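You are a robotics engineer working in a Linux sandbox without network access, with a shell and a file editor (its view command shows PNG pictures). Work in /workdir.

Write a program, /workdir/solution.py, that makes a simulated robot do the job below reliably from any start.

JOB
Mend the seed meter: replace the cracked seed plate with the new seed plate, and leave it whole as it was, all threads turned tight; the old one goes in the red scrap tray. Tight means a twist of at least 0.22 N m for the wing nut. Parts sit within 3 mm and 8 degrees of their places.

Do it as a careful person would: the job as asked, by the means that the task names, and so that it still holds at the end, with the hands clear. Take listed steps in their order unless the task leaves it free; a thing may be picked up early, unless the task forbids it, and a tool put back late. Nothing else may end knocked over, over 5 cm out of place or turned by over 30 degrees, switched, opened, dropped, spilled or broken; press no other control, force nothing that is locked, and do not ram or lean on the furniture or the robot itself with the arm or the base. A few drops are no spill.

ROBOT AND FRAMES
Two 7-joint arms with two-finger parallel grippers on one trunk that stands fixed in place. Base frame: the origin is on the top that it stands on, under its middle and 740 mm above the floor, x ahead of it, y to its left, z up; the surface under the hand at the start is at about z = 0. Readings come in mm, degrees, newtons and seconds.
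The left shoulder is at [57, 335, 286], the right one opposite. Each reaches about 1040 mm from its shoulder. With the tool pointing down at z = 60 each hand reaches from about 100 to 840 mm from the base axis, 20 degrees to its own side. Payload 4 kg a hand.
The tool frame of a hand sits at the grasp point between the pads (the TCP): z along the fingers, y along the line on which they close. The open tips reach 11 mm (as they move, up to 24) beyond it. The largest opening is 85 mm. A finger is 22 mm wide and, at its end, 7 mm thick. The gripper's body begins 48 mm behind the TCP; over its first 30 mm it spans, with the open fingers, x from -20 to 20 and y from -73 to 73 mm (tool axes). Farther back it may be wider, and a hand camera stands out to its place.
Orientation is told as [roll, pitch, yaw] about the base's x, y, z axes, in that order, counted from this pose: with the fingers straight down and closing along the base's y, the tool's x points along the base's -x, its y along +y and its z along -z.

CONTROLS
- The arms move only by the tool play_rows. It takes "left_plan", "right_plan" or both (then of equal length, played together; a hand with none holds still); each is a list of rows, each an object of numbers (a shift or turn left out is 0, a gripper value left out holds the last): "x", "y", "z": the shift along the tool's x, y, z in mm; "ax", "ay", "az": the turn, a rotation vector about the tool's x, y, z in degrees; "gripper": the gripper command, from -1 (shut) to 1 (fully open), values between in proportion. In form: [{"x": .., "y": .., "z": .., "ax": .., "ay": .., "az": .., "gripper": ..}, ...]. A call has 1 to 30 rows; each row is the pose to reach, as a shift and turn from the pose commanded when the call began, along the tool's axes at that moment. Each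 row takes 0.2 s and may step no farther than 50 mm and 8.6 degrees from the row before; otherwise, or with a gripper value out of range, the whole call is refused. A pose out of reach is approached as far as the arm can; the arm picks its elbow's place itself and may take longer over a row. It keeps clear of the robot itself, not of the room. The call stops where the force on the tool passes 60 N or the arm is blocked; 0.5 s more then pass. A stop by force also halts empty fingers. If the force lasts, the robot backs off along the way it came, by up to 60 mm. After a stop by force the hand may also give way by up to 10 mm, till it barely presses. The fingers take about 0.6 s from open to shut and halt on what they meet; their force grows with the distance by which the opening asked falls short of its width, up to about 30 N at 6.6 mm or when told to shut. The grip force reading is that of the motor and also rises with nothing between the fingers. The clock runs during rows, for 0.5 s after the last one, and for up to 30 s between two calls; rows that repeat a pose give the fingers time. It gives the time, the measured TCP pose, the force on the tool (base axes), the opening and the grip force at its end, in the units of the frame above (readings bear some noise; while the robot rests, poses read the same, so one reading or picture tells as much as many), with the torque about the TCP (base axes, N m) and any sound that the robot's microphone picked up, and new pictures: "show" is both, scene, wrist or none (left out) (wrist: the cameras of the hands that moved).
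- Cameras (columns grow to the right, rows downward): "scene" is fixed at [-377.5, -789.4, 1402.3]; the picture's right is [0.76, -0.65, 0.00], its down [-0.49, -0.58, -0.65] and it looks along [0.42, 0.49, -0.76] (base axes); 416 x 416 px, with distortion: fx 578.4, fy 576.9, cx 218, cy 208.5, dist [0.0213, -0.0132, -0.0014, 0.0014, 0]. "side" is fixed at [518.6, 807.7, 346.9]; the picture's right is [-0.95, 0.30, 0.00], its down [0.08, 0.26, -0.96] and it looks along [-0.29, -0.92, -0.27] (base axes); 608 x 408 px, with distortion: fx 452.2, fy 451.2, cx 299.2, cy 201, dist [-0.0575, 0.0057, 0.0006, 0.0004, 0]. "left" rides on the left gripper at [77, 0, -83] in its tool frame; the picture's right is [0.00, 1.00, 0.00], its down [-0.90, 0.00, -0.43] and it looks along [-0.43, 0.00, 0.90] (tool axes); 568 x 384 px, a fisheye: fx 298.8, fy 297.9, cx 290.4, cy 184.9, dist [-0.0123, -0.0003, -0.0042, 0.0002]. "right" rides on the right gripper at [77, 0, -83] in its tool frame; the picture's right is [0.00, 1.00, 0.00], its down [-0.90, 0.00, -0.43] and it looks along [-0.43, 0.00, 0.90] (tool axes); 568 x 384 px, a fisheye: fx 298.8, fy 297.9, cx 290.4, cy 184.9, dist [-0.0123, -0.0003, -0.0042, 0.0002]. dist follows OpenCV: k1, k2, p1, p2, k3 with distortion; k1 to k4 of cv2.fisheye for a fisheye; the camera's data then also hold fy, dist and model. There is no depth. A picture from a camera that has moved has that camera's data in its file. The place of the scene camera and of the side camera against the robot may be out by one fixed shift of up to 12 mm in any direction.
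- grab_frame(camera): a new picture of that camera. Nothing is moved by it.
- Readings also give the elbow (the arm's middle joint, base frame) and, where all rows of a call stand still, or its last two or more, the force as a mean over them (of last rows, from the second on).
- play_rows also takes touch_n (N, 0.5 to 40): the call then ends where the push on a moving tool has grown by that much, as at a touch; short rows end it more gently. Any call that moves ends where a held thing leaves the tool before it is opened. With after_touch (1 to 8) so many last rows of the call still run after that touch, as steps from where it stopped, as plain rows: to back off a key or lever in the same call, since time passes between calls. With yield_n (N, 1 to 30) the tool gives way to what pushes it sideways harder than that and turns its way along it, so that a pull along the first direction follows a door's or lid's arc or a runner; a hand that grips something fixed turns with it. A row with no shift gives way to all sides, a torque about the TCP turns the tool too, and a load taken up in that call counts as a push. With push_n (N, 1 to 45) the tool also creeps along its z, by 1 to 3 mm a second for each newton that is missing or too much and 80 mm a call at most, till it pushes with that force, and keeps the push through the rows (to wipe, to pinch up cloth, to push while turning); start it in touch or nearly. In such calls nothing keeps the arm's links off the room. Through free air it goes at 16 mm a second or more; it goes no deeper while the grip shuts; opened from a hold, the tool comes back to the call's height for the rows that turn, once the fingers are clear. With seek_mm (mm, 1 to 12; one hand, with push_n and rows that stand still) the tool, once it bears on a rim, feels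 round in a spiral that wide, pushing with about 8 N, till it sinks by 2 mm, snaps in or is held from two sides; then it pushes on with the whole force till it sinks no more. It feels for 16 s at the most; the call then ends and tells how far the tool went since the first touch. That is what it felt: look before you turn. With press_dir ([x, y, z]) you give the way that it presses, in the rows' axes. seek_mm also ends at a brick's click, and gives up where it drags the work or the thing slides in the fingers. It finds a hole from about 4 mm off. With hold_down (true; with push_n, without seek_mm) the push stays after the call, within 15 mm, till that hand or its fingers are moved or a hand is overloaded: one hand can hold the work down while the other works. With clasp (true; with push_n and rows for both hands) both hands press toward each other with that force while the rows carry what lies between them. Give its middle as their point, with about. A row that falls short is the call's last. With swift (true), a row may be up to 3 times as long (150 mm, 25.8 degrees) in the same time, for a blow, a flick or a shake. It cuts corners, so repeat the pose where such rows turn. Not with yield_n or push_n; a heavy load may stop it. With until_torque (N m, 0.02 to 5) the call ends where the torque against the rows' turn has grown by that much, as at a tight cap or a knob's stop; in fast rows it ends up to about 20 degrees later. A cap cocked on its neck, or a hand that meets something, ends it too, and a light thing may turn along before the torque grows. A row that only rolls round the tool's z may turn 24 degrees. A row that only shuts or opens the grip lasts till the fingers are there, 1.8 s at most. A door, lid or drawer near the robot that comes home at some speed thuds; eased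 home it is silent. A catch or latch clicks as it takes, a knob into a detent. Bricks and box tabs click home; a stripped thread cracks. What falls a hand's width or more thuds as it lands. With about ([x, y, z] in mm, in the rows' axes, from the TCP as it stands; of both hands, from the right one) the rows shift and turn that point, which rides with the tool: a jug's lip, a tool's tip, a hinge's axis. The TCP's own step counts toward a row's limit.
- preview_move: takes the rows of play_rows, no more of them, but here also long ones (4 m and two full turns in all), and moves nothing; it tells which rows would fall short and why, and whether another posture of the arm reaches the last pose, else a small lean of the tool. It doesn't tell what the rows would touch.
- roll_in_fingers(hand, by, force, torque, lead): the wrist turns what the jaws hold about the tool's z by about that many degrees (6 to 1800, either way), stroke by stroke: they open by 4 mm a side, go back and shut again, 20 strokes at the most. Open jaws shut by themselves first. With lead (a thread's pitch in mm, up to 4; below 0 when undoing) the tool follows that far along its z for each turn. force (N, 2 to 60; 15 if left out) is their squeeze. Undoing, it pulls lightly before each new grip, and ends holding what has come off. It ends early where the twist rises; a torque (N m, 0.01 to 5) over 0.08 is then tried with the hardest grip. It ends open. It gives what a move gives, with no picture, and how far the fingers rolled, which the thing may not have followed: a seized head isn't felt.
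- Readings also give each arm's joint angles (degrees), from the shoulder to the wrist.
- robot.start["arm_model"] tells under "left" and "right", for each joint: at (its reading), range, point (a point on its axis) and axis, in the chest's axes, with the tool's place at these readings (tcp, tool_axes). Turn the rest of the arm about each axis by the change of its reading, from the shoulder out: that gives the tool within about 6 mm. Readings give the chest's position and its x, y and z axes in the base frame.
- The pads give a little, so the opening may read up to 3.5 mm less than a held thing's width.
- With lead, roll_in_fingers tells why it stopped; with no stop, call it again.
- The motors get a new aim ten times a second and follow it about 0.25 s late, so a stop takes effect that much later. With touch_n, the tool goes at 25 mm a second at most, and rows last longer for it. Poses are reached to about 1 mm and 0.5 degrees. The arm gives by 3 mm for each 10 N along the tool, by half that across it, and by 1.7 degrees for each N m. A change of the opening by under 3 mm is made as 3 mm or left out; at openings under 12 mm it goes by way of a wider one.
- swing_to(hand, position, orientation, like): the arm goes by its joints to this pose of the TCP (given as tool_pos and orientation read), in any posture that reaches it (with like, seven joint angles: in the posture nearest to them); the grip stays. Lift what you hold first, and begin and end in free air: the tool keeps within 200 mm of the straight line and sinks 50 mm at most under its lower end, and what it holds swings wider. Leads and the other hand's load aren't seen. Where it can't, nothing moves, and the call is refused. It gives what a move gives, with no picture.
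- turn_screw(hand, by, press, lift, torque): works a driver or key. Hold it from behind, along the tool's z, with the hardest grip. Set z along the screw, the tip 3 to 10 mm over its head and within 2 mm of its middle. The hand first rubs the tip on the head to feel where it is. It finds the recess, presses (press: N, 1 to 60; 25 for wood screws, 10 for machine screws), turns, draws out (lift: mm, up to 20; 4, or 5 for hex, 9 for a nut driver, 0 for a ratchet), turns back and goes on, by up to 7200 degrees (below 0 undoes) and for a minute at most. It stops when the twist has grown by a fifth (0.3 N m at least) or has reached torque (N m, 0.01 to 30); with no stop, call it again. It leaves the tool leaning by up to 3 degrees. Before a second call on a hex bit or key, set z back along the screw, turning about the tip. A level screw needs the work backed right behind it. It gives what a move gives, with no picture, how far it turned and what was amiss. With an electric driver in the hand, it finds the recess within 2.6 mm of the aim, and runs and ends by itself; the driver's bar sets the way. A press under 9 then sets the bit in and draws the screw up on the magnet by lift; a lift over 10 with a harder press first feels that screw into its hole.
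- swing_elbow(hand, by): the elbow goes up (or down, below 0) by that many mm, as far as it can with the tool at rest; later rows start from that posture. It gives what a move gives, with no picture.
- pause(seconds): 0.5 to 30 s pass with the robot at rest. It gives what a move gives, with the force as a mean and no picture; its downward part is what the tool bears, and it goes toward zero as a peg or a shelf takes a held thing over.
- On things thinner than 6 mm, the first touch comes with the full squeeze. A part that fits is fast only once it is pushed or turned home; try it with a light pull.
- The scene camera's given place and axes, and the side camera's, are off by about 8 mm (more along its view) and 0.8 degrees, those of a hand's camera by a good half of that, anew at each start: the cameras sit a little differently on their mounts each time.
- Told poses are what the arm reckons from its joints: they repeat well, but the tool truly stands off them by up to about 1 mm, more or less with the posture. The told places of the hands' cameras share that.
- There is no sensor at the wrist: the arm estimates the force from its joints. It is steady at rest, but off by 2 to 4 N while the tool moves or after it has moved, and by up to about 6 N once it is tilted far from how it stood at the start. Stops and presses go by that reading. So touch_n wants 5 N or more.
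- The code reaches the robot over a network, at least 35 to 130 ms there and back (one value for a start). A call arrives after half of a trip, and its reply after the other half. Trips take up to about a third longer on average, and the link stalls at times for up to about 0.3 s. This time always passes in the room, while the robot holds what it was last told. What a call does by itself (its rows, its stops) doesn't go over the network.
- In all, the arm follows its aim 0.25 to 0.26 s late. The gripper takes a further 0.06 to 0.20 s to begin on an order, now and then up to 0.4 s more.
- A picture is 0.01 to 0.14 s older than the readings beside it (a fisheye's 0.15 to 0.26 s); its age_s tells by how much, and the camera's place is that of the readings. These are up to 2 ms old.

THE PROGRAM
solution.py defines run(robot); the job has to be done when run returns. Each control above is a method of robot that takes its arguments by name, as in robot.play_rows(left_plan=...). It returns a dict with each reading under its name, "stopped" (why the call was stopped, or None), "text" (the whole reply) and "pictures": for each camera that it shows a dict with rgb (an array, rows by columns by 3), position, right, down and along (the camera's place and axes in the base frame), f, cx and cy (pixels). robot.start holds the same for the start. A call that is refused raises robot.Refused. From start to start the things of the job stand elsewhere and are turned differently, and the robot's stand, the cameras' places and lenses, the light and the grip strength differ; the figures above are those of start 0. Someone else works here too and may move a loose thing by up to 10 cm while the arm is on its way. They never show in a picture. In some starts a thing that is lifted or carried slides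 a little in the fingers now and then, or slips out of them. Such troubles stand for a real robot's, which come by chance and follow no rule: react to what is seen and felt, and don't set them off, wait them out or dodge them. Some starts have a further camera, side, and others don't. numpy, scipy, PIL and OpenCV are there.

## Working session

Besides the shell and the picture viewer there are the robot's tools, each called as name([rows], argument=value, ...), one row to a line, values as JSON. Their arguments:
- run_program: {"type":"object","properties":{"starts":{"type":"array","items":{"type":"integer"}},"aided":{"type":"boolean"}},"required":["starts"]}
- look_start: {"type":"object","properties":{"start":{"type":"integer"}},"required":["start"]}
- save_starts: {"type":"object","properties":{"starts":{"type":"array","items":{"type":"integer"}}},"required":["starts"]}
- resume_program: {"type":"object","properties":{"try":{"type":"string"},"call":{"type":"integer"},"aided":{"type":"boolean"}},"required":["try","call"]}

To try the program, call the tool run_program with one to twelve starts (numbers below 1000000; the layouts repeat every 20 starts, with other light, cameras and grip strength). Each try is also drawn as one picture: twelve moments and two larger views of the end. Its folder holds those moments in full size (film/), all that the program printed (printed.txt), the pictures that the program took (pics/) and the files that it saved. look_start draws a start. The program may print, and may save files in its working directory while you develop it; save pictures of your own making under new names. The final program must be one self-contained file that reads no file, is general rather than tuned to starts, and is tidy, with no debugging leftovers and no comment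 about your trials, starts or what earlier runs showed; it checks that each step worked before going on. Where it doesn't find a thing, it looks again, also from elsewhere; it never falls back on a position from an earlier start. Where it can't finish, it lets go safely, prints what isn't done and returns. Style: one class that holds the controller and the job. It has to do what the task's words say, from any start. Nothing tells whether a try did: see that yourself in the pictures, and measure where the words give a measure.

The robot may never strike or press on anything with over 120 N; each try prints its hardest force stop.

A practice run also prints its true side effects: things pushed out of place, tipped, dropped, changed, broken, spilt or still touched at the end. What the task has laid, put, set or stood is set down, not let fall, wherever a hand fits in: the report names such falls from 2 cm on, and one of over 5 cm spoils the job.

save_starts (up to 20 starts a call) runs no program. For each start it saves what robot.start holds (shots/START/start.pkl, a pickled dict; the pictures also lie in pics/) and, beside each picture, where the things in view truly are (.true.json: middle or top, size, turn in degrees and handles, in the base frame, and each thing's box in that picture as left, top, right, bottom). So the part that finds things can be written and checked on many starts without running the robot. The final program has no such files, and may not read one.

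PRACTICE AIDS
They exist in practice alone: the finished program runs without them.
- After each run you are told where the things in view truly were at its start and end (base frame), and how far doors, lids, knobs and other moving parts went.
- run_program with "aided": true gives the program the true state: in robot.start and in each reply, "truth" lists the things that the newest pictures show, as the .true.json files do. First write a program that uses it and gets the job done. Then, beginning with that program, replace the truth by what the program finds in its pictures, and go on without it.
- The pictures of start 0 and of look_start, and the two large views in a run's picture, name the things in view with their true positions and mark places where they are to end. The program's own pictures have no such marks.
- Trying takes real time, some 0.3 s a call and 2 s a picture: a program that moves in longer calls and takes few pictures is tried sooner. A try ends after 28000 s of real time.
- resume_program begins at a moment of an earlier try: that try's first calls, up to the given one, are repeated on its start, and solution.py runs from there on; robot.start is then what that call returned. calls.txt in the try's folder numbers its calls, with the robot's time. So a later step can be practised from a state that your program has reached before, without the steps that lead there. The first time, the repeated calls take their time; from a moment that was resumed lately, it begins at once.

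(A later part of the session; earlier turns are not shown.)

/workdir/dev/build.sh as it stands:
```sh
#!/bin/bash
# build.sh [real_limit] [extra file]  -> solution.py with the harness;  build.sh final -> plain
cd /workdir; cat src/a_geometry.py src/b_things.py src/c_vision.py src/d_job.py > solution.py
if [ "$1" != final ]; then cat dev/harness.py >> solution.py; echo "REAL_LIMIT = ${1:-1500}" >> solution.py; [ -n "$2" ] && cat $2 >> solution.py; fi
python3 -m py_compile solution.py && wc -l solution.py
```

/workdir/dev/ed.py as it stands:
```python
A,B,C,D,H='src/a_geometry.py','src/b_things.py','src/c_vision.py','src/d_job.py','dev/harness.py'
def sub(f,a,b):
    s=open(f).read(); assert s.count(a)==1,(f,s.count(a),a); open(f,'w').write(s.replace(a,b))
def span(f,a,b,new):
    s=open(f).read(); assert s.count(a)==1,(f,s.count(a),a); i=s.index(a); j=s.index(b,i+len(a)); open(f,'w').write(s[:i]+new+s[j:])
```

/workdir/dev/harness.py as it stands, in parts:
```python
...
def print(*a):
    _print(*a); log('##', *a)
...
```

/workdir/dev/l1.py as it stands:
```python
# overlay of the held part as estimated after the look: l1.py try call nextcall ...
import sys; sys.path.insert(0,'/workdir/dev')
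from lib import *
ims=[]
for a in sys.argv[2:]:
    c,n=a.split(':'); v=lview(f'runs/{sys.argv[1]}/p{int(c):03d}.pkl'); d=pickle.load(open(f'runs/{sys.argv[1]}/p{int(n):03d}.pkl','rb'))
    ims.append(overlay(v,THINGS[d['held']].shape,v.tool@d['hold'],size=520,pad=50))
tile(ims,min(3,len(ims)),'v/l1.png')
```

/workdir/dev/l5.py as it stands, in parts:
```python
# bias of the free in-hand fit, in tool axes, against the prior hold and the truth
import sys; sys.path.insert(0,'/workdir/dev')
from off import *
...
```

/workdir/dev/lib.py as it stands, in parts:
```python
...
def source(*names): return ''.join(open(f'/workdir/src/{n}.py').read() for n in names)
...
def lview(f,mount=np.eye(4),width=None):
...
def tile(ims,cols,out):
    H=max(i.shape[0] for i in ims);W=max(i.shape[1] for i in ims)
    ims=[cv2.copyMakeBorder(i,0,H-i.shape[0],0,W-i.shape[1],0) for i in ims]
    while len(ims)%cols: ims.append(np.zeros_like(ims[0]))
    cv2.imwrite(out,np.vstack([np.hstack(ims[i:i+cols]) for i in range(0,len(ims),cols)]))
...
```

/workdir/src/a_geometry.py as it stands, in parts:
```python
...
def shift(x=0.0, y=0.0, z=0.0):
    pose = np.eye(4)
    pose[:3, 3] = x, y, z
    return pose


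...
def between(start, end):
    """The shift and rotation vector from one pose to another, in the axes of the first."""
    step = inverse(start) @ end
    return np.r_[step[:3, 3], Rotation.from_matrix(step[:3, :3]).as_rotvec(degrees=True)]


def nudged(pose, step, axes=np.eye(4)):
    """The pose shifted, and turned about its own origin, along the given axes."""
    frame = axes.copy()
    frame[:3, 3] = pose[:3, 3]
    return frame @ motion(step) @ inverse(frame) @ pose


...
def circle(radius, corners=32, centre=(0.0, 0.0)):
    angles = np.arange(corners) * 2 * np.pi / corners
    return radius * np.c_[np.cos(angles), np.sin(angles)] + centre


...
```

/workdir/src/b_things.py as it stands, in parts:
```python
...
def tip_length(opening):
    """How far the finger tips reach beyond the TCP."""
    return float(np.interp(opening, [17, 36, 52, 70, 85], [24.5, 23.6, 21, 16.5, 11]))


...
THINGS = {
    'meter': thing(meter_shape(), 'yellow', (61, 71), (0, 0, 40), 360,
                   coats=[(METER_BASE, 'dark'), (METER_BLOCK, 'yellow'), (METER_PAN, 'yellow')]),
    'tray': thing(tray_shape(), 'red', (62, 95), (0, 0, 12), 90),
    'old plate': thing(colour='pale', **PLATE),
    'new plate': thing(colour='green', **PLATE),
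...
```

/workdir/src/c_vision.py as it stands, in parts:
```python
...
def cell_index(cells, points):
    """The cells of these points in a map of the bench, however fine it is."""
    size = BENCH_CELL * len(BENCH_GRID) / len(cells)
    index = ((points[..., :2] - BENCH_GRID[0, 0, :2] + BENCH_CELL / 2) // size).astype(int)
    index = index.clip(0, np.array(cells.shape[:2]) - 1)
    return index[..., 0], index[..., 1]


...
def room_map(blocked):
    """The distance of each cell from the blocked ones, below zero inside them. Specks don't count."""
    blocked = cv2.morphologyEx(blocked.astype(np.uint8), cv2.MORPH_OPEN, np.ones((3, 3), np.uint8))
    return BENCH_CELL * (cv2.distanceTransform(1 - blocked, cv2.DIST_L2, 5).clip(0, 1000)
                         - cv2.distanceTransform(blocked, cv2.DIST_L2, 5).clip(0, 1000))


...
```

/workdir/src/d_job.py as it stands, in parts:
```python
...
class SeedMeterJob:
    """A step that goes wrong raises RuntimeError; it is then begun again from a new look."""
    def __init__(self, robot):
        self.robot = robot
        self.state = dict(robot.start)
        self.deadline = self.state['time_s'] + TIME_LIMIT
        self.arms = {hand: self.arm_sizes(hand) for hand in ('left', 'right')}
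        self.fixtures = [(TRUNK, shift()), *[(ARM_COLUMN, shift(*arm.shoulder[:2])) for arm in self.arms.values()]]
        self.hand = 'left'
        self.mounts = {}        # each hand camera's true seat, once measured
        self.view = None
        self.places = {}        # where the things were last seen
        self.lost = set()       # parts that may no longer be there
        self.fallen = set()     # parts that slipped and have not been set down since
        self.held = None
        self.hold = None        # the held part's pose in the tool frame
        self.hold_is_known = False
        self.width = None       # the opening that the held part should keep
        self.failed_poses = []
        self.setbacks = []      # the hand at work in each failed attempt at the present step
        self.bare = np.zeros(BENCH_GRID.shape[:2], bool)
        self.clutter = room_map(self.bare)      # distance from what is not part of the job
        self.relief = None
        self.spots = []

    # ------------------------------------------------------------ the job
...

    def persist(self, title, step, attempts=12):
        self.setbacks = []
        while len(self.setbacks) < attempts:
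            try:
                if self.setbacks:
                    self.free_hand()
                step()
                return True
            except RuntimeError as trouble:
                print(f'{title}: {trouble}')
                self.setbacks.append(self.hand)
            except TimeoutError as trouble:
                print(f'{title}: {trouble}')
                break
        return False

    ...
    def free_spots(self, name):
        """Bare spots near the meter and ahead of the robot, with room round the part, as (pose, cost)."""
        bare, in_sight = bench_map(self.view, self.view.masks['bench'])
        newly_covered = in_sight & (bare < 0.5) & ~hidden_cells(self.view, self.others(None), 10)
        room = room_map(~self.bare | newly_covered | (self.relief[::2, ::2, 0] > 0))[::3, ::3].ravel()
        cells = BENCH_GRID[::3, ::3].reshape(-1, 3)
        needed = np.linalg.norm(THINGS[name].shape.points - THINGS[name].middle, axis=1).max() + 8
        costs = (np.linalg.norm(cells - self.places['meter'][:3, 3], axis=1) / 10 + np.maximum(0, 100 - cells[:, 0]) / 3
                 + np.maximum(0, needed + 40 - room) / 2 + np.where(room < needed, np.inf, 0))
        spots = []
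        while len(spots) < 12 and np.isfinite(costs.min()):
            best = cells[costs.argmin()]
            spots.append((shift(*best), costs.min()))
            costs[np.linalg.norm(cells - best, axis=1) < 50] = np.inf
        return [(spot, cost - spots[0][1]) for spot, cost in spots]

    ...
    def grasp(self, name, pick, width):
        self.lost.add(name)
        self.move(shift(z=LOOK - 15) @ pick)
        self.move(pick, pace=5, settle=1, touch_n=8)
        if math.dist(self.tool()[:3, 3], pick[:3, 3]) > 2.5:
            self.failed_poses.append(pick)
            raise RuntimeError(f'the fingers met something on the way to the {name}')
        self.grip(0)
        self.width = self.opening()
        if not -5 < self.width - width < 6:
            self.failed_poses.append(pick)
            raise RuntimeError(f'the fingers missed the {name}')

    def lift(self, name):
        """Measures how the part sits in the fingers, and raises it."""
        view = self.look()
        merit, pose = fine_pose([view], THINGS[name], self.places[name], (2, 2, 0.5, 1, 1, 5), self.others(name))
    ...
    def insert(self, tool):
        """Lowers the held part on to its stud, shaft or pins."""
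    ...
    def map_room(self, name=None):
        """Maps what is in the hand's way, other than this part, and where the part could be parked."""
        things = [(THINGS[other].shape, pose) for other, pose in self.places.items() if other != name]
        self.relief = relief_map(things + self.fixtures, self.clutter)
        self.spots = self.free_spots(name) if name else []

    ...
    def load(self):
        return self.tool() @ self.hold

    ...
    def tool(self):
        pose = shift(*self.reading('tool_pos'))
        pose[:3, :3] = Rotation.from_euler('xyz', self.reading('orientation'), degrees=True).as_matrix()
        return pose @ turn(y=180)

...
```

View /workdir/v/l1.png

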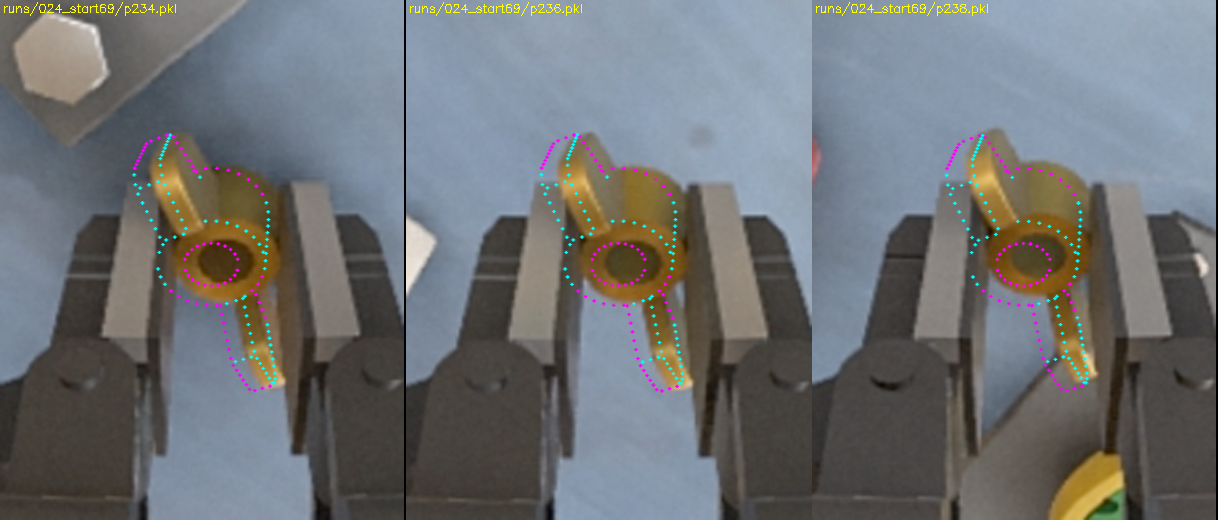

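```bash
cd /workdir; grep -n -B1 "UNSURE" runs/024_start67/log.txt | grep LOOK; python3 dev/l1.py 024_start67 311:313 313:315 448:450 450:452 472:474 474:476
```

```text
421-313 LOOK look_at_load>look_at_load>look>look
425-315 LOOK look_at_load>look_at_load>look>look
591-450 LOOK look_at_load>look_at_load>look>look
595-452 LOOK look_at_load>look_at_load>look>look
```

View /workdir/v/l1.png

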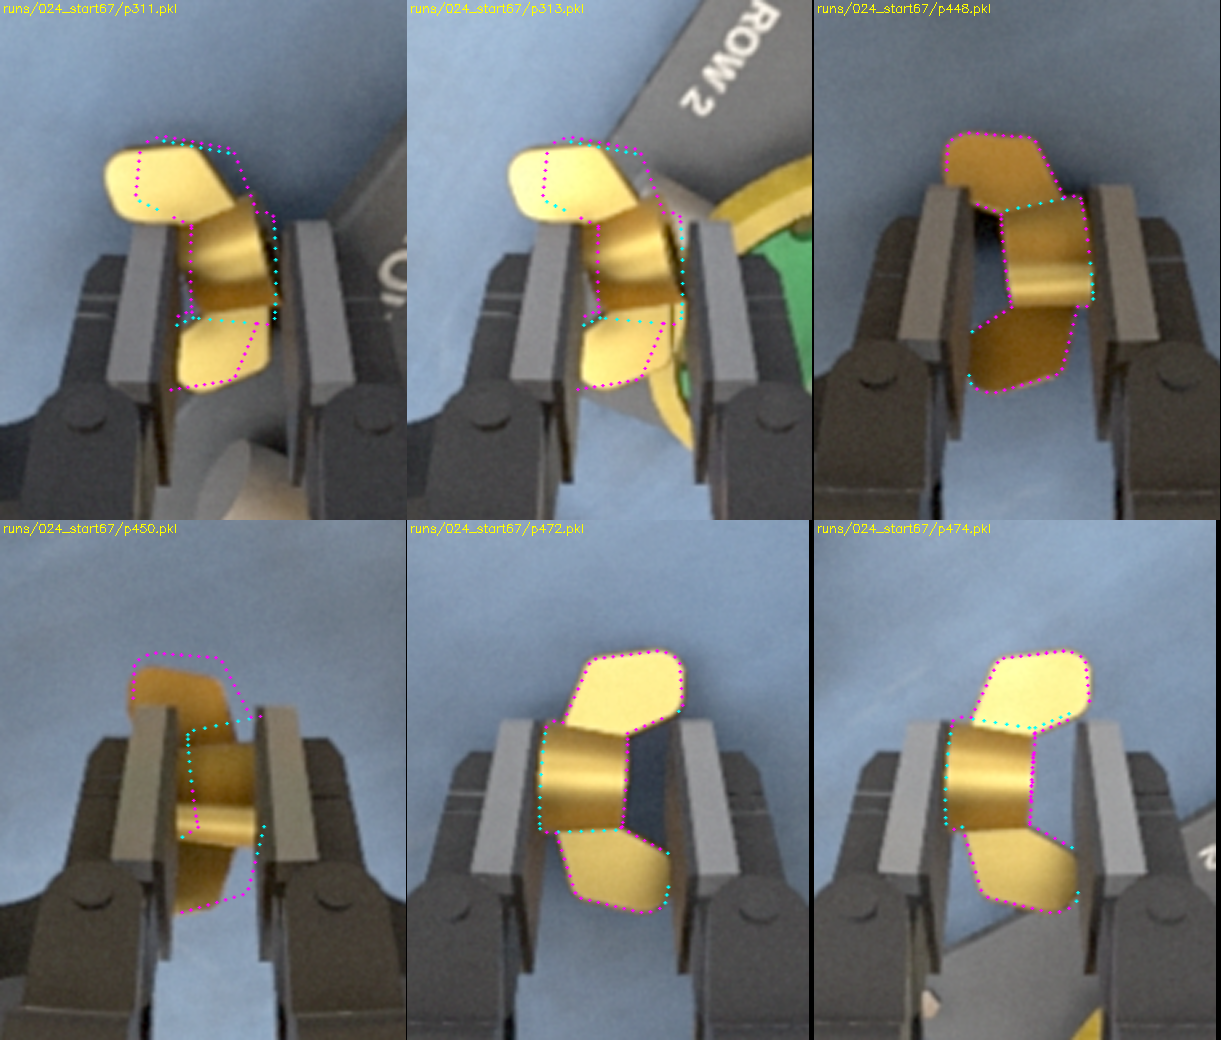

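```bash
cd /workdir; cat > /tmp/e3.py <<'EOF'
import sys; sys.path.insert(0, '/workdir/dev')
from ed import *
sub(D, '''        """Bare spots near the meter and ahead of the robot, with room round the part, as (pose, cost)."""''',
       '''        """Bare spots near the meter, with room round the part and away from tall things, as (pose, cost)."""''')
sub(D, """        room = room_map(~self.bare | newly_covered | (self.relief[::2, ::2, 0] > 0))[::3, ::3].ravel()
""", """        heights = self.relief[::2, ::2, 0]
        room, elbow_room = (room_map(blocked)[::3, ::3].ravel()
                            for blocked in (~self.bare | newly_covered | (heights > 0), heights > 110))
""")
sub(D, """                 + np.maximum(0, needed + 40 - room) / 2 + np.where(room < needed, np.inf, 0))
""", """                 + np.maximum(0, 160 - elbow_room) / 4 + np.maximum(0, needed + 40 - room) / 2
                 + np.where(room < needed, np.inf, 0))
""")
sub(D, """            raise RuntimeError(f'the fingers missed the {name}')
""", """            raise RuntimeError(f'the fingers missed the {name}')
        tips = shift(z=tip_length(width) - 6)
        centring = between(pick @ tips, self.tool() @ tips)[1]
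        self.places[name] = nudged(self.places[name], [0, centring, 0, 0, 0, 0], pick)
""")
sub(D, "def persist(self, title, step, attempts=12):", "def persist(self, title, step, attempts=20):")
sub(H, "def persist(self, title, step, attempts=12):", "def persist(self, title, step, attempts=20):")
EOF
python3 /tmp/e3.py; cat > dev/spots.py <<'EOF'
# spots.py try... : where parts would be parked, one after the other
import sys; sys.path.insert(0,'/workdir/dev')
from lib import *
exec(source('d_job'),globals())
ims=[]
for t in sys.argv[1:]:
    ss=sorted(glob.glob(f'runs/{t}/s*.pk')); st=pickle.load(open(ss[1],'rb')); call=int(ss[1][-6:-3])
    j=SeedMeterJob(SimpleNamespace(start=_s)); fx=j.fixtures; vars(j).update(st)
    ps=[p for p in sorted(glob.glob(f'runs/{t}/p*.pkl')) if int(p[-7:-4])>call]; j.view=lview(ps[1])
    for name in ('nut','cone','brush'):
        j.map_room(name); j.places[name]=j.spots[0][0]@shift(*-THINGS[name].middle[:2])
        if name=='nut': first=j.spots
    j.map_room()
    im=np.dstack([j.bare*90,j.bare*90,j.relief[::2,::2,0].clip(0,128)*1.9+(j.relief[::2,::2,0]>0)*10]).astype(np.uint8); im=np.ascontiguousarray(im)
    for s,c in first: i=cell_index(j.bare,s[:3,3]); cv2.circle(im,(int(i[1]),int(i[0])),1,(0,255,0),-1)
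    for name in ('nut','cone','brush'): i=cell_index(j.bare,j.places[name][:3,3]); cv2.circle(im,(int(i[1]),int(i[0])),2,(255,255,255),-1)
    print(t,j.places['meter'][:2,3].round(),[j.places[n][:2,3].round().tolist() for n in ('nut','cone','brush')])
    ims.append(np.ascontiguousarray(im[::-1,::-1]))
tile(ims,4,'v/spots.png')
EOF
OMP_NUM_THREADS=1 python3 dev/spots.py $(cd runs; ls -d 023_start5[5-9] 023_start6* 024_*)
```

```text
Traceback (most recent call last):
  File "/workdir/dev/spots.py", line 8, in <module>
    j=SeedMeterJob(SimpleNamespace(start=_s)); fx=j.fixtures; vars(j).update(st)
                                         ^^
NameError: name '_s' is not defined. Did you mean: 'ss'?
```

View /workdir/v/spots.png

```text
The path /workdir/v/spots.png does not exist. Please provide a valid path.
```

```bash
cd /workdir; sed -i 's/^from lib import \*/from lib import *; from lib import _s/' dev/spots.py; OMP_NUM_THREADS=1 python3 dev/spots.py $(cd runs; ls -d 023_start5[5-9] 023_start6* 024_*)
```

```text
023_start55 [ 190. -100.] [[252.0, 60.0], [144.0, 60.0], [262.0, -240.0]]
023_start56 [289. 101.] [[120.0, 132.0], [156.0, -60.0], [298.0, -48.0]]
023_start57 [191.  50.] [[240.0, 216.0], [180.0, -96.0], [274.0, 288.0]]
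023_start58 [189.  51.] [[228.0, 216.0], [192.0, -96.0], [190.0, 192.0]]
023_start59 [289.  50.] [[120.0, 132.0], [144.0, -108.0], [406.0, 276.0]]
023_start60 [289.  50.] [[348.0, 228.0], [144.0, -108.0], [118.0, 144.0]]
023_start61 [290.   0.] [[372.0, 180.0], [120.0, 132.0], [130.0, -132.0]]
023_start62 [289.   0.] [[132.0, -132.0], [120.0, 132.0], [394.0, 252.0]]
024_start63 [289. -50.] [[288.0, 120.0], [120.0, -132.0], [370.0, 180.0]]
024_start64 [239. -50.] [[240.0, 120.0], [240.0, 204.0], [190.0, 96.0]]
024_start65 [290.  50.] [[336.0, 216.0], [252.0, 228.0], [154.0, -120.0]]
024_start66 [291. -50.] [[300.0, 120.0], [120.0, -132.0], [310.0, 228.0]]
024_start67 [291.  50.] [[120.0, 132.0], [144.0, -108.0], [274.0, -96.0]]
024_start68 [290.  99.] [[288.0, 276.0], [120.0, 132.0], [154.0, -72.0]]
024_start69 [240.   1.] [[204.0, 168.0], [216.0, -144.0], [286.0, 156.0]]
024_start70 [290.  49.] [[156.0, -108.0], [108.0, 144.0], [274.0, -96.0]]
024_start71 [190. -50.] [[120.0, 120.0], [216.0, -192.0], [394.0, 192.0]]
024_start72 [240. 100.] [[264.0, 276.0], [336.0, 324.0], [250.0, -48.0]]
024_start73 [ 290. -100.] [[300.0, 72.0], [120.0, -132.0], [370.0, 144.0]]
024_start74 [290.   0.] [[132.0, -132.0], [348.0, 216.0], [298.0, -144.0]]
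```

View /workdir/v/spots.png

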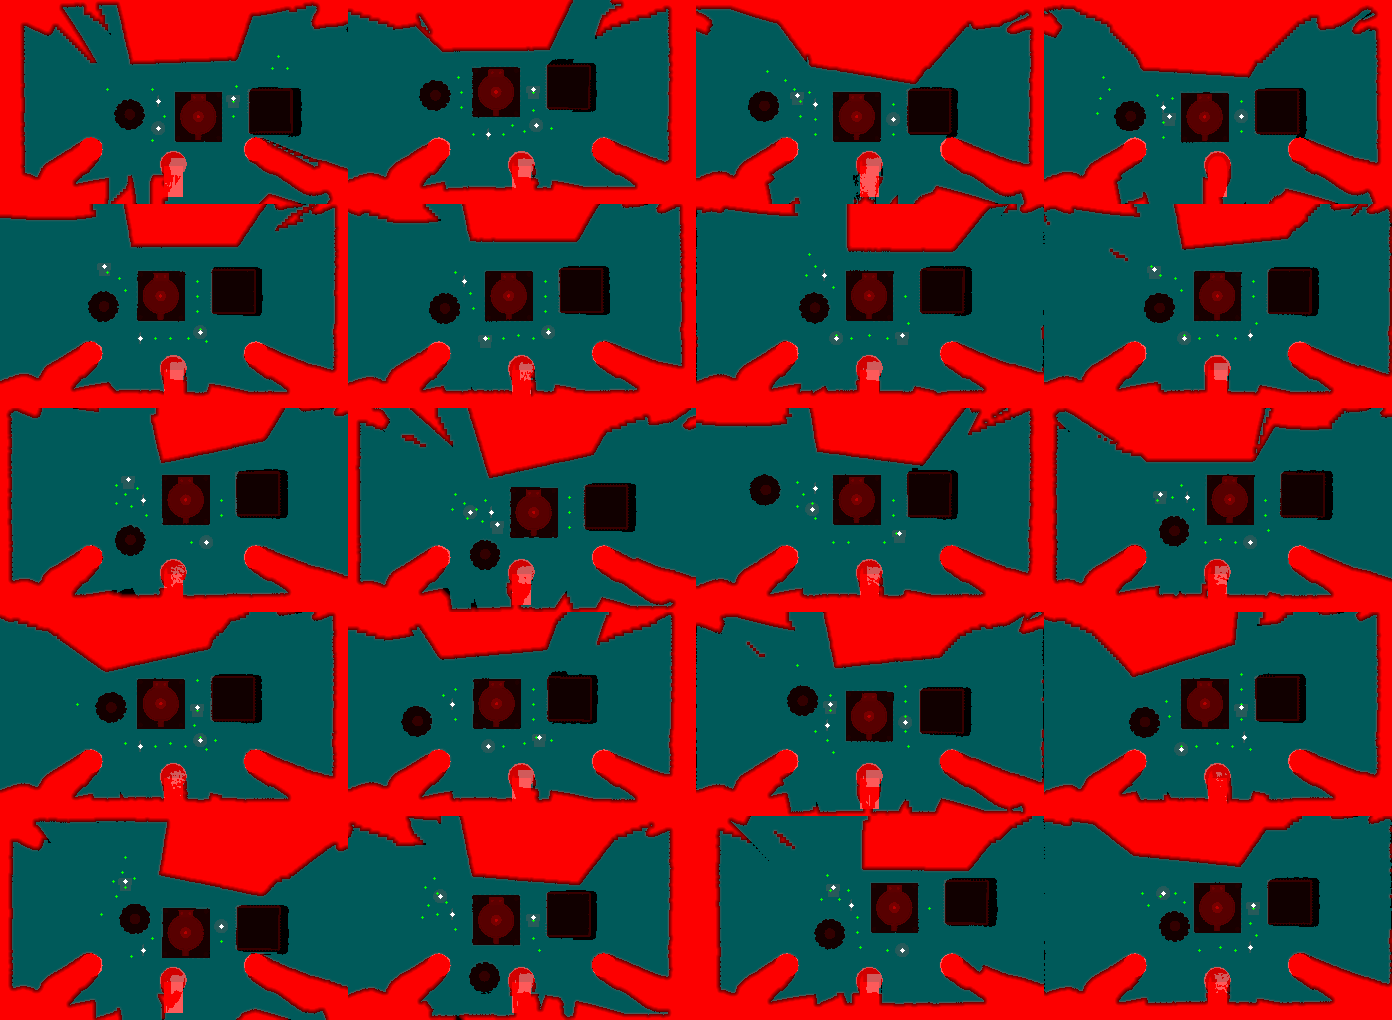

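```bash
cd /workdir; cat > /tmp/e4.py <<'EOF'
import sys; sys.path.insert(0, '/workdir/dev')
from ed import *
s = open(D).read(); a = s.index("        costs = (np.linalg.norm(cells - self.places['meter']"); b = s.index("        spots = []\n")
s = s[:a] + """        way = np.linalg.norm(cells - self.places['meter'][:3, 3], axis=1)
        costs = (way / 50 + np.maximum(0, way - 240) / 10 + np.maximum(0, 100 - cells[:, 0]) / 3
                 + np.maximum(0, 150 - elbow_room) / 4 + np.maximum(0, needed + 50 - room) / 2
                 + np.where(room < needed, np.inf, 0))
""" + s[b:]
open(D, 'w').write(s)
EOF
python3 /tmp/e4.py;  OMP_NUM_THREADS=1 python3 dev/spots.py $(cd runs; ls -d 023_start5[5-9] 023_start6* 024_*)
```

```text
023_start55 [ 190. -100.] [[144.0, 60.0], [252.0, 60.0], [418.0, -396.0]]
023_start56 [289. 101.] [[108.0, 132.0], [132.0, -84.0], [130.0, 48.0]]
023_start57 [191.  50.] [[240.0, 228.0], [276.0, 300.0], [202.0, -96.0]]
023_start58 [189.  51.] [[228.0, 216.0], [192.0, -96.0], [334.0, 432.0]]
023_start59 [289.  50.] [[108.0, 144.0], [132.0, -108.0], [418.0, 276.0]]
023_start60 [289.  50.] [[372.0, 240.0], [132.0, -108.0], [106.0, 144.0]]
023_start61 [290.   0.] [[384.0, 192.0], [108.0, 132.0], [118.0, -132.0]]
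023_start62 [289.   0.] [[120.0, -132.0], [120.0, 144.0], [406.0, 240.0]]
024_start63 [289. -50.] [[288.0, 132.0], [108.0, -132.0], [394.0, 168.0]]
024_start64 [239. -50.] [[240.0, 132.0], [240.0, 228.0], [370.0, 264.0]]
024_start65 [290.  50.] [[324.0, 228.0], [144.0, -120.0], [250.0, 288.0]]
024_start66 [291. -50.] [[108.0, -132.0], [312.0, 144.0], [310.0, 264.0]]
024_start67 [291.  50.] [[108.0, 132.0], [132.0, -108.0], [346.0, 396.0]]
024_start68 [290.  99.] [[300.0, 288.0], [108.0, 144.0], [142.0, -84.0]]
024_start69 [240.   1.] [[192.0, 180.0], [96.0, 168.0], [106.0, -156.0]]
024_start70 [290.  49.] [[132.0, -108.0], [108.0, 144.0], [514.0, -168.0]]
024_start71 [190. -50.] [[108.0, 132.0], [396.0, 180.0], [262.0, 300.0]]
024_start72 [240. 100.] [[252.0, 288.0], [348.0, 312.0], [262.0, 396.0]]
024_start73 [ 290. -100.] [[108.0, -132.0], [324.0, 84.0], [430.0, 156.0]]
024_start74 [290.   0.] [[108.0, -132.0], [348.0, 240.0], [262.0, 324.0]]
```

View /workdir/v/spots.png

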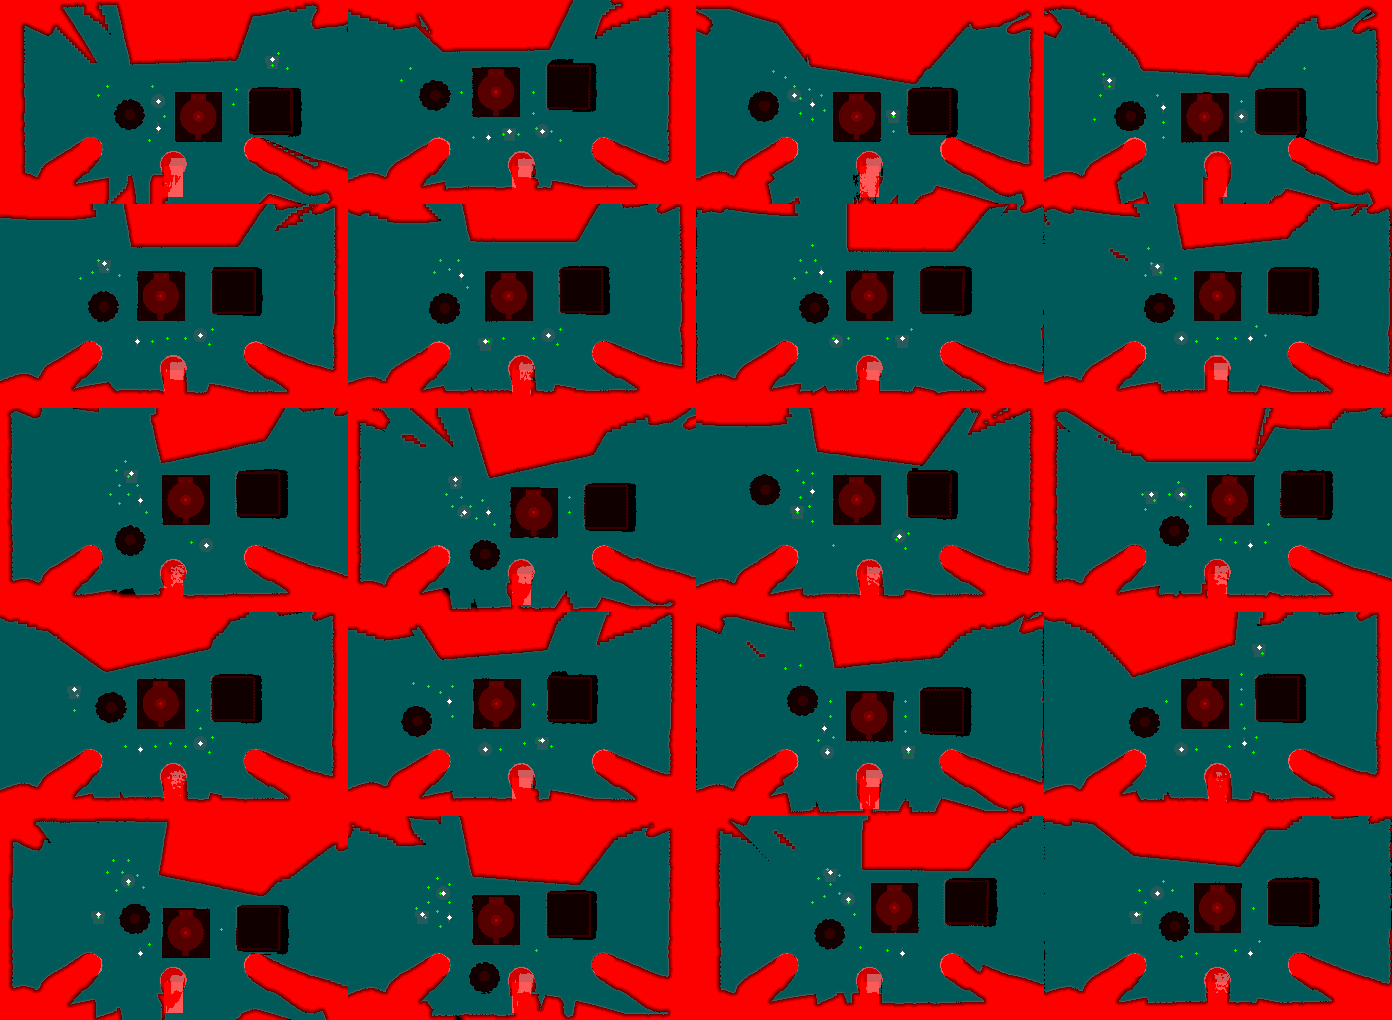

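```bash
cd /workdir; sed -i 's|np.maximum(0, way - 240) / 10|np.maximum(0, way - 240) / 5|' src/d_job.py; OMP_NUM_THREADS=1 python3 dev/spots.py $(cd runs; ls -d 023_start5[5-9] 023_start6* 024_*) | cut -c1-100; dev/build.sh 4000
```

```text
023_start55 [ 190. -100.] [[144.0, 60.0], [252.0, 60.0], [250.0, -240.0]]
023_start56 [289. 101.] [[108.0, 132.0], [132.0, -72.0], [130.0, 48.0]]
023_start57 [191.  50.] [[240.0, 228.0], [192.0, -96.0], [286.0, 300.0]]
023_start58 [189.  51.] [[228.0, 216.0], [192.0, -96.0], [154.0, 216.0]]
023_start59 [289.  50.] [[108.0, 144.0], [132.0, -108.0], [406.0, 264.0]]
023_start60 [289.  50.] [[372.0, 240.0], [132.0, -108.0], [106.0, 144.0]]
023_start61 [290.   0.] [[384.0, 192.0], [108.0, 132.0], [118.0, -132.0]]
023_start62 [289.   0.] [[120.0, -132.0], [120.0, 144.0], [406.0, 216.0]]
024_start63 [289. -50.] [[288.0, 132.0], [108.0, -132.0], [394.0, 168.0]]
024_start64 [239. -50.] [[240.0, 132.0], [288.0, 216.0], [202.0, 192.0]]
024_start65 [290.  50.] [[324.0, 228.0], [144.0, -120.0], [238.0, 240.0]]
024_start66 [291. -50.] [[108.0, -132.0], [312.0, 144.0], [130.0, -48.0]]
024_start67 [291.  50.] [[108.0, 132.0], [132.0, -108.0], [130.0, 48.0]]
024_start68 [290.  99.] [[300.0, 288.0], [108.0, 144.0], [142.0, -84.0]]
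024_start69 [240.   1.] [[192.0, 180.0], [96.0, 168.0], [106.0, -156.0]]
024_start70 [290.  49.] [[132.0, -108.0], [108.0, 144.0], [310.0, 204.0]]
024_start71 [190. -50.] [[108.0, 132.0], [396.0, 180.0], [214.0, -192.0]]
024_start72 [240. 100.] [[252.0, 288.0], [348.0, 312.0], [262.0, 384.0]]
024_start73 [ 290. -100.] [[108.0, -132.0], [324.0, 84.0], [430.0, 156.0]]
024_start74 [290.   0.] [[108.0, -132.0], [360.0, 216.0], [130.0, -48.0]]
1709 solution.py
```

run_program(starts=[75,76,77,78,79,80,81,82,83,84,85,86], aided=false)

```text
start 75: the program ran to its end; ended at 514 s after 264 calls; force stops 0; side effects: none; picture: runs/025_start75/film.png
truly, at the start (base frame, mm): seed plate middle [199.0, 173.0, 11.0], turned 8.0 degrees; cut-off brush middle [254.0, -100.0, 51.0], turned -90.0 degrees; hub cone middle [190.0, -100.0, 68.0], turned -90.0 degrees; wing nut middle [190.0, -100.0, 89.0], turned -90.0 degrees; cracked seed plate middle [190.0, -100.0, 47.0], turned -90.0 degrees; red scrap tray top [210.0, -390.0, 4.0], turned -90.0 degrees; leaflet middle [501.0, -38.0, 133.0], turned -88.0 degrees; oil bottle middle [565.0, -600.0, 109.0], turned -84.0 degrees; squeeze bottle middle [541.0, -720.0, 86.0], turned -71.0 degrees; red scrap tray middle [210.0, -390.0, 13.0], turned -90.0 degrees
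truly, at the end (base frame, mm): seed plate middle [191.0, -100.0, 47.0], turned 30.0 degrees; cut-off brush middle [255.0, -100.0, 51.0], turned -90.0 degrees; hub cone middle [190.0, -100.0, 68.0], turned -92.0 degrees; wing nut middle [190.0, -100.0, 89.0], turned 38.0 degrees; cracked seed plate middle [211.0, -389.0, 15.0], turned -90.0 degrees; red scrap tray top [210.0, -390.0, 4.0], turned -90.0 degrees
The seed meter is mended.
sim 513.6 real 1009 calls 264

start 76: the program ran to its end; ended at 545 s after 261 calls; force stops 0; side effects: none; picture: runs/025_start76/film.png
truly, at the start (base frame, mm): seed plate middle [278.0, 342.0, 11.0], turned -65.0 degrees; cut-off brush middle [355.0, 100.0, 51.0], turned -90.0 degrees; hub cone middle [290.0, 100.0, 68.0], turned -90.0 degrees; wing nut middle [290.0, 100.0, 89.0], turned -90.0 degrees; cracked seed plate middle [290.0, 100.0, 47.0], turned -90.0 degrees; red scrap tray top [310.0, -190.0, 4.0], turned -90.0 degrees; leaflet middle [550.0, 102.0, 133.0], turned -89.0 degrees; red scrap tray middle [310.0, -190.0, 13.0], turned -90.0 degrees; oil bottle middle [654.0, 720.0, 109.0], turned -113.0 degrees
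truly, at the end (base frame, mm): seed plate middle [290.0, 99.0, 47.0], turned -90.0 degrees; cut-off brush middle [354.0, 99.0, 51.0], turned -90.0 degrees; hub cone middle [290.0, 100.0, 68.0], turned -86.0 degrees; wing nut middle [290.0, 100.0, 89.0], turned -37.0 degrees; cracked seed plate middle [312.0, -189.0, 15.0], turned -90.0 degrees; red scrap tray top [310.0, -190.0, 4.0], turned -90.0 degrees; red scrap tray middle [310.0, -190.0, 13.0], turned -90.0 degrees
The seed meter is mended.
sim 545.4 real 1010 calls 261

start 77: the program ran to its end; ended at 644 s after 307 calls; force stops 0; side effects: none; picture: runs/025_start77/film.png
truly, at the start (base frame, mm): seed plate middle [230.0, 419.0, 11.0], turned -161.0 degrees; cut-off brush middle [255.0, 50.0, 51.0], turned -90.0 degrees; hub cone middle [190.0, 50.0, 68.0], turned -90.0 degrees; wing nut middle [190.0, 50.0, 89.0], turned -90.0 degrees; cracked seed plate middle [190.0, 50.0, 47.0], turned -90.0 degrees; red scrap tray top [210.0, -240.0, 4.0], turned -90.0 degrees; leaflet middle [449.0, 12.0, 133.0], turned -100.0 degrees; oil bottle middle [554.0, 670.0, 109.0], turned -113.0 degrees; red scrap tray middle [210.0, -240.0, 13.0], turned -90.0 degrees; oil bottle middle [565.0, -450.0, 109.0], turned -84.0 degrees
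truly, at the end (base frame, mm): seed plate middle [190.0, 50.0, 47.0], turned 150.0 degrees; cut-off brush middle [254.0, 50.0, 51.0], turned -90.0 degrees; hub cone middle [189.0, 49.0, 68.0], turned -89.0 degrees; wing nut middle [190.0, 50.0, 89.0], turned -146.0 degrees; cracked seed plate middle [211.0, -240.0, 15.0], turned -90.0 degrees; red scrap tray top [210.0, -240.0, 4.0], turned -90.0 degrees; leaflet middle [449.0, 12.0, 133.0], turned -100.0 degrees; red scrap tray middle [210.0, -240.0, 13.0], turned -90.0 degrees
take off the wing nut: the nut slipped out of the fingers
The seed meter is mended.
sim 644.1 real 1225 calls 307

start 78: the program ran to its end; ended at 546 s after 274 calls; force stops 0; side effects: none; picture: runs/025_start78/film.png
truly, at the start (base frame, mm): seed plate middle [197.0, 345.0, 11.0], turned 74.0 degrees; cut-off brush middle [255.0, 50.0, 51.0], turned -90.0 degrees; hub cone middle [190.0, 50.0, 68.0], turned -90.0 degrees; wing nut middle [190.0, 50.0, 89.0], turned -90.0 degrees; cracked seed plate middle [190.0, 50.0, 47.0], turned -90.0 degrees; red scrap tray top [210.0, -240.0, 4.0], turned -90.0 degrees; leaflet middle [458.0, 79.0, 133.0], turned -94.0 degrees; red scrap tray middle [210.0, -240.0, 13.0], turned -90.0 degrees
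truly, at the end (base frame, mm): seed plate middle [190.0, 51.0, 47.0], turned 90.0 degrees; cut-off brush middle [254.0, 50.0, 51.0], turned -90.0 degrees; hub cone middle [190.0, 50.0, 68.0], turned -91.0 degrees; wing nut middle [190.0, 50.0, 89.0], turned -86.0 degrees; cracked seed plate middle [208.0, -238.0, 15.0], turned -90.0 degrees; red scrap tray top [210.0, -240.0, 4.0], turned -90.0 degrees; leaflet middle [458.0, 79.0, 133.0], turned -94.0 degrees
The seed meter is mended.
sim 546.1 real 1038 calls 274

start 79: the program ran to its end; ended at 560 s after 280 calls; force stops 0; side effects: none; picture: runs/025_start79/film.png
truly, at the start (base frame, mm): seed plate middle [246.0, 278.0, 11.0], turned -60.0 degrees; cut-off brush middle [354.0, 50.0, 51.0], turned -90.0 degrees; hub cone middle [290.0, 50.0, 68.0], turned -90.0 degrees; wing nut middle [290.0, 50.0, 89.0], turned -90.0 degrees; cracked seed plate middle [290.0, 50.0, 47.0], turned -90.0 degrees; red scrap tray top [310.0, -240.0, 4.0], turned -90.0 degrees; leaflet middle [581.0, -40.0, 133.0], turned -89.0 degrees; red scrap tray middle [310.0, -240.0, 13.0], turned -90.0 degrees
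truly, at the end (base frame, mm): seed plate middle [290.0, 51.0, 47.0], turned -90.0 degrees; cut-off brush middle [355.0, 50.0, 51.0], turned -90.0 degrees; hub cone middle [289.0, 50.0, 68.0], turned -91.0 degrees; wing nut middle [290.0, 50.0, 89.0], turned -13.0 degrees; cracked seed plate middle [311.0, -238.0, 15.0], turned -90.0 degrees; red scrap tray top [310.0, -240.0, 4.0], turned -90.0 degrees; red scrap tray middle [310.0, -240.0, 13.0], turned -90.0 degrees
The seed meter is mended.
sim 559.9 real 1054 calls 280

start 80: the program ran to its end; ended at 720 s after 319 calls; force stops 0; side effects: none; picture: runs/025_start80/film.png
truly, at the start (base frame, mm): seed plate middle [243.0, 304.0, 11.0], turned 145.0 degrees; cut-off brush middle [355.0, 50.0, 51.0], turned -90.0 degrees; hub cone middle [290.0, 50.0, 68.0], turned -90.0 degrees; wing nut middle [290.0, 50.0, 89.0], turned -90.0 degrees; cracked seed plate middle [290.0, 50.0, 47.0], turned -90.0 degrees; red scrap tray top [310.0, -240.0, 4.0], turned -90.0 degrees; leaflet middle [601.0, -11.0, 133.0], turned -91.0 degrees; red scrap tray middle [310.0, -240.0, 13.0], turned -90.0 degrees; oil bottle middle [654.0, 670.0, 109.0], turned -113.0 degrees
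truly, at the end (base frame, mm): seed plate middle [290.0, 51.0, 47.0], turned 150.0 degrees; cut-off brush middle [354.0, 50.0, 51.0], turned -90.0 degrees; hub cone middle [290.0, 51.0, 68.0], turned -90.0 degrees; wing nut middle [290.0, 50.0, 89.0], turned -6.0 degrees; cracked seed plate middle [308.0, -238.0, 15.0], turned -90.0 degrees; red scrap tray top [310.0, -240.0, 4.0], turned -90.0 degrees; leaflet middle [601.0, -11.0, 133.0], turned -91.0 degrees
The seed meter is mended.
sim 720.0 real 1339 calls 319

start 81: the program ran to its end; ended at 735 s after 348 calls; force stops 0; side effects: none; picture: runs/025_start81/film.png
truly, at the start (base frame, mm): seed plate middle [240.0, 218.0, 11.0], turned -43.0 degrees; cut-off brush middle [354.0, 0.0, 51.0], turned -90.0 degrees; hub cone middle [290.0, 0.0, 68.0], turned -90.0 degrees; wing nut middle [290.0, 0.0, 89.0], turned -90.0 degrees; cracked seed plate middle [290.0, 0.0, 47.0], turned -90.0 degrees; red scrap tray top [310.0, -290.0, 4.0], turned -90.0 degrees; leaflet middle [562.0, -122.0, 133.0], turned -90.0 degrees; red scrap tray middle [310.0, -290.0, 13.0], turned -90.0 degrees
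truly, at the end (base frame, mm): seed plate middle [290.0, 0.0, 47.0], turned -30.0 degrees; cut-off brush middle [354.0, 0.0, 51.0], turned -90.0 degrees; hub cone middle [290.0, 0.0, 68.0], turned -96.0 degrees; wing nut middle [290.0, 0.0, 89.0], turned 84.0 degrees; cracked seed plate middle [311.0, -289.0, 15.0], turned -90.0 degrees; red scrap tray top [310.0, -290.0, 4.0], turned -90.0 degrees
take off the wing nut: the nut slipped out of the fingers
fit the brush: swing_to was refused: it found no way there; nothing moved
fit the brush: the brush slipped out of the fingers
put on and tighten the wing nut: the nut slipped out of the fingers
The seed meter is mended.
sim 735.1 real 1292 calls 348

start 82: the program ran to its end; ended at 598 s after 290 calls; force stops 0; side effects: none; picture: runs/025_start82/film.png
truly, at the start (base frame, mm): seed plate middle [242.0, 229.0, 11.0], turned 110.0 degrees; cut-off brush middle [354.0, 0.0, 51.0], turned -90.0 degrees; hub cone middle [290.0, 0.0, 68.0], turned -90.0 degrees; wing nut middle [290.0, 0.0, 89.0], turned -90.0 degrees; cracked seed plate middle [290.0, 0.0, 47.0], turned -90.0 degrees; red scrap tray top [310.0, -290.0, 4.0], turned -90.0 degrees; leaflet middle [592.0, -61.0, 133.0], turned -84.0 degrees; red scrap tray middle [310.0, -290.0, 13.0], turned -90.0 degrees
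truly, at the end (base frame, mm): seed plate middle [291.0, 0.0, 47.0], turned 90.0 degrees; cut-off brush middle [354.0, -1.0, 51.0], turned -91.0 degrees; hub cone middle [290.0, 0.0, 68.0], turned -98.0 degrees; wing nut middle [290.0, 0.0, 89.0], turned -42.0 degrees; cracked seed plate middle [310.0, -288.0, 15.0], turned -90.0 degrees; red scrap tray top [310.0, -290.0, 4.0], turned -90.0 degrees
The seed meter is mended.
sim 597.5 real 1138 calls 290

start 83: the program ran to its end; ended at 569 s after 282 calls; force stops 0; side effects: none; picture: runs/025_start83/film.png
truly, at the start (base frame, mm): seed plate middle [129.0, 171.0, 11.0], turned -16.0 degrees; cut-off brush middle [354.0, -50.0, 51.0], turned -90.0 degrees; hub cone middle [290.0, -50.0, 68.0], turned -90.0 degrees; wing nut middle [290.0, -50.0, 89.0], turned -90.0 degrees; cracked seed plate middle [290.0, -50.0, 47.0], turned -90.0 degrees; red scrap tray top [310.0, -340.0, 4.0], turned -90.0 degrees; leaflet middle [573.0, -138.0, 133.0], turned -78.0 degrees; red scrap tray middle [310.0, -340.0, 13.0], turned -90.0 degrees
truly, at the end (base frame, mm): seed plate middle [290.0, -50.0, 47.0], turned -30.0 degrees; cut-off brush middle [354.0, -49.0, 51.0], turned -91.0 degrees; hub cone middle [289.0, -50.0, 68.0], turned -91.0 degrees; wing nut middle [290.0, -50.0, 89.0], turned 2.0 degrees; cracked seed plate middle [312.0, -339.0, 15.0], turned -90.0 degrees; red scrap tray top [310.0, -340.0, 4.0], turned -90.0 degrees
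The seed meter is mended.
sim 568.9 real 1049 calls 282

start 84: the program ran to its end; ended at 622 s after 295 calls; force stops 0; side effects: none; picture: runs/025_start84/film.png
truly, at the start (base frame, mm): seed plate middle [72.0, 144.0, 11.0], turned 119.0 degrees; cut-off brush middle [304.0, -50.0, 51.0], turned -90.0 degrees; hub cone middle [240.0, -50.0, 68.0], turned -90.0 degrees; wing nut middle [240.0, -50.0, 89.0], turned -90.0 degrees; cracked seed plate middle [240.0, -50.0, 47.0], turned -90.0 degrees; red scrap tray top [260.0, -340.0, 4.0], turned -90.0 degrees; leaflet middle [515.0, -56.0, 133.0], turned -77.0 degrees; oil bottle middle [615.0, -550.0, 109.0], turned -84.0 degrees; red scrap tray middle [260.0, -340.0, 13.0], turned -90.0 degrees; squeeze bottle middle [592.0, -670.0, 86.0], turned -71.0 degrees
truly, at the end (base frame, mm): seed plate middle [241.0, -50.0, 47.0], turned 150.0 degrees; cut-off brush middle [304.0, -50.0, 51.0], turned -91.0 degrees; hub cone middle [240.0, -49.0, 68.0], turned -90.0 degrees; wing nut middle [240.0, -50.0, 89.0], turned -5.0 degrees; cracked seed plate middle [262.0, -339.0, 15.0], turned -90.0 degrees; red scrap tray top [260.0, -340.0, 4.0], turned -90.0 degrees; leaflet middle [515.0, -56.0, 133.0], turned -77.0 degrees
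take off the brush: the brush slipped out of the fingers
fit the new plate: the new plate slipped out of the fingers
The seed meter is mended.
sim 622.4 real 1145 calls 295

start 85: the program ran to its end; ended at 537 s after 260 calls; force stops 0; side effects: none; picture: runs/025_start85/film.png
truly, at the start (base frame, mm): seed plate middle [328.0, 414.0, 11.0], turned 171.0 degrees; cut-off brush middle [355.0, 50.0, 51.0], turned -90.0 degrees; hub cone middle [290.0, 50.0, 68.0], turned -90.0 degrees; wing nut middle [290.0, 50.0, 89.0], turned -90.0 degrees; cracked seed plate middle [290.0, 50.0, 47.0], turned -90.0 degrees; red scrap tray top [310.0, -240.0, 4.0], turned -90.0 degrees; leaflet middle [548.0, -14.0, 133.0], turned -97.0 degrees; red scrap tray middle [310.0, -240.0, 13.0], turned -90.0 degrees; oil bottle middle [654.0, 670.0, 109.0], turned -113.0 degrees
truly, at the end (base frame, mm): seed plate middle [289.0, 50.0, 47.0], turned 150.0 degrees; cut-off brush middle [354.0, 50.0, 51.0], turned -90.0 degrees; hub cone middle [289.0, 50.0, 68.0], turned -91.0 degrees; wing nut middle [290.0, 50.0, 89.0], turned 39.0 degrees; cracked seed plate middle [306.0, -241.0, 15.0], turned -90.0 degrees; red scrap tray top [310.0, -240.0, 4.0], turned -90.0 degrees; leaflet middle [548.0, -14.0, 133.0], turned -97.0 degrees
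The seed meter is mended.
sim 536.8 real 1029 calls 260

start 86: the program ran to its end; ended at 691 s after 321 calls; force stops 0; side effects: none; picture: runs/025_start86/film.png
truly, at the start (base frame, mm): seed plate middle [164.0, 170.0, 11.0], turned -117.0 degrees; cut-off brush middle [354.0, -50.0, 51.0], turned -90.0 degrees; hub cone middle [290.0, -50.0, 68.0], turned -90.0 degrees; wing nut middle [290.0, -50.0, 89.0], turned -90.0 degrees; cracked seed plate middle [290.0, -50.0, 47.0], turned -90.0 degrees; red scrap tray top [310.0, -340.0, 4.0], turned -90.0 degrees; leaflet middle [534.0, 69.0, 133.0], turned -89.0 degrees; red scrap tray middle [310.0, -340.0, 13.0], turned -90.0 degrees
truly, at the end (base frame, mm): seed plate middle [291.0, -50.0, 47.0], turned -90.0 degrees; cut-off brush middle [355.0, -50.0, 51.0], turned -90.0 degrees; hub cone middle [289.0, -50.0, 68.0], turned -90.0 degrees; wing nut middle [290.0, -50.0, 89.0], turned -179.0 degrees; cracked seed plate middle [311.0, -341.0, 15.0], turned -90.0 degrees; red scrap tray top [310.0, -340.0, 4.0], turned -90.0 degrees; leaflet middle [534.0, 69.0, 133.0], turned -89.0 degrees
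fit the brush: the brush slipped out of the fingers
fit the brush: the brush slipped out of the fingers
The seed meter is mended.
sim 691.0 real 1283 calls 321
```

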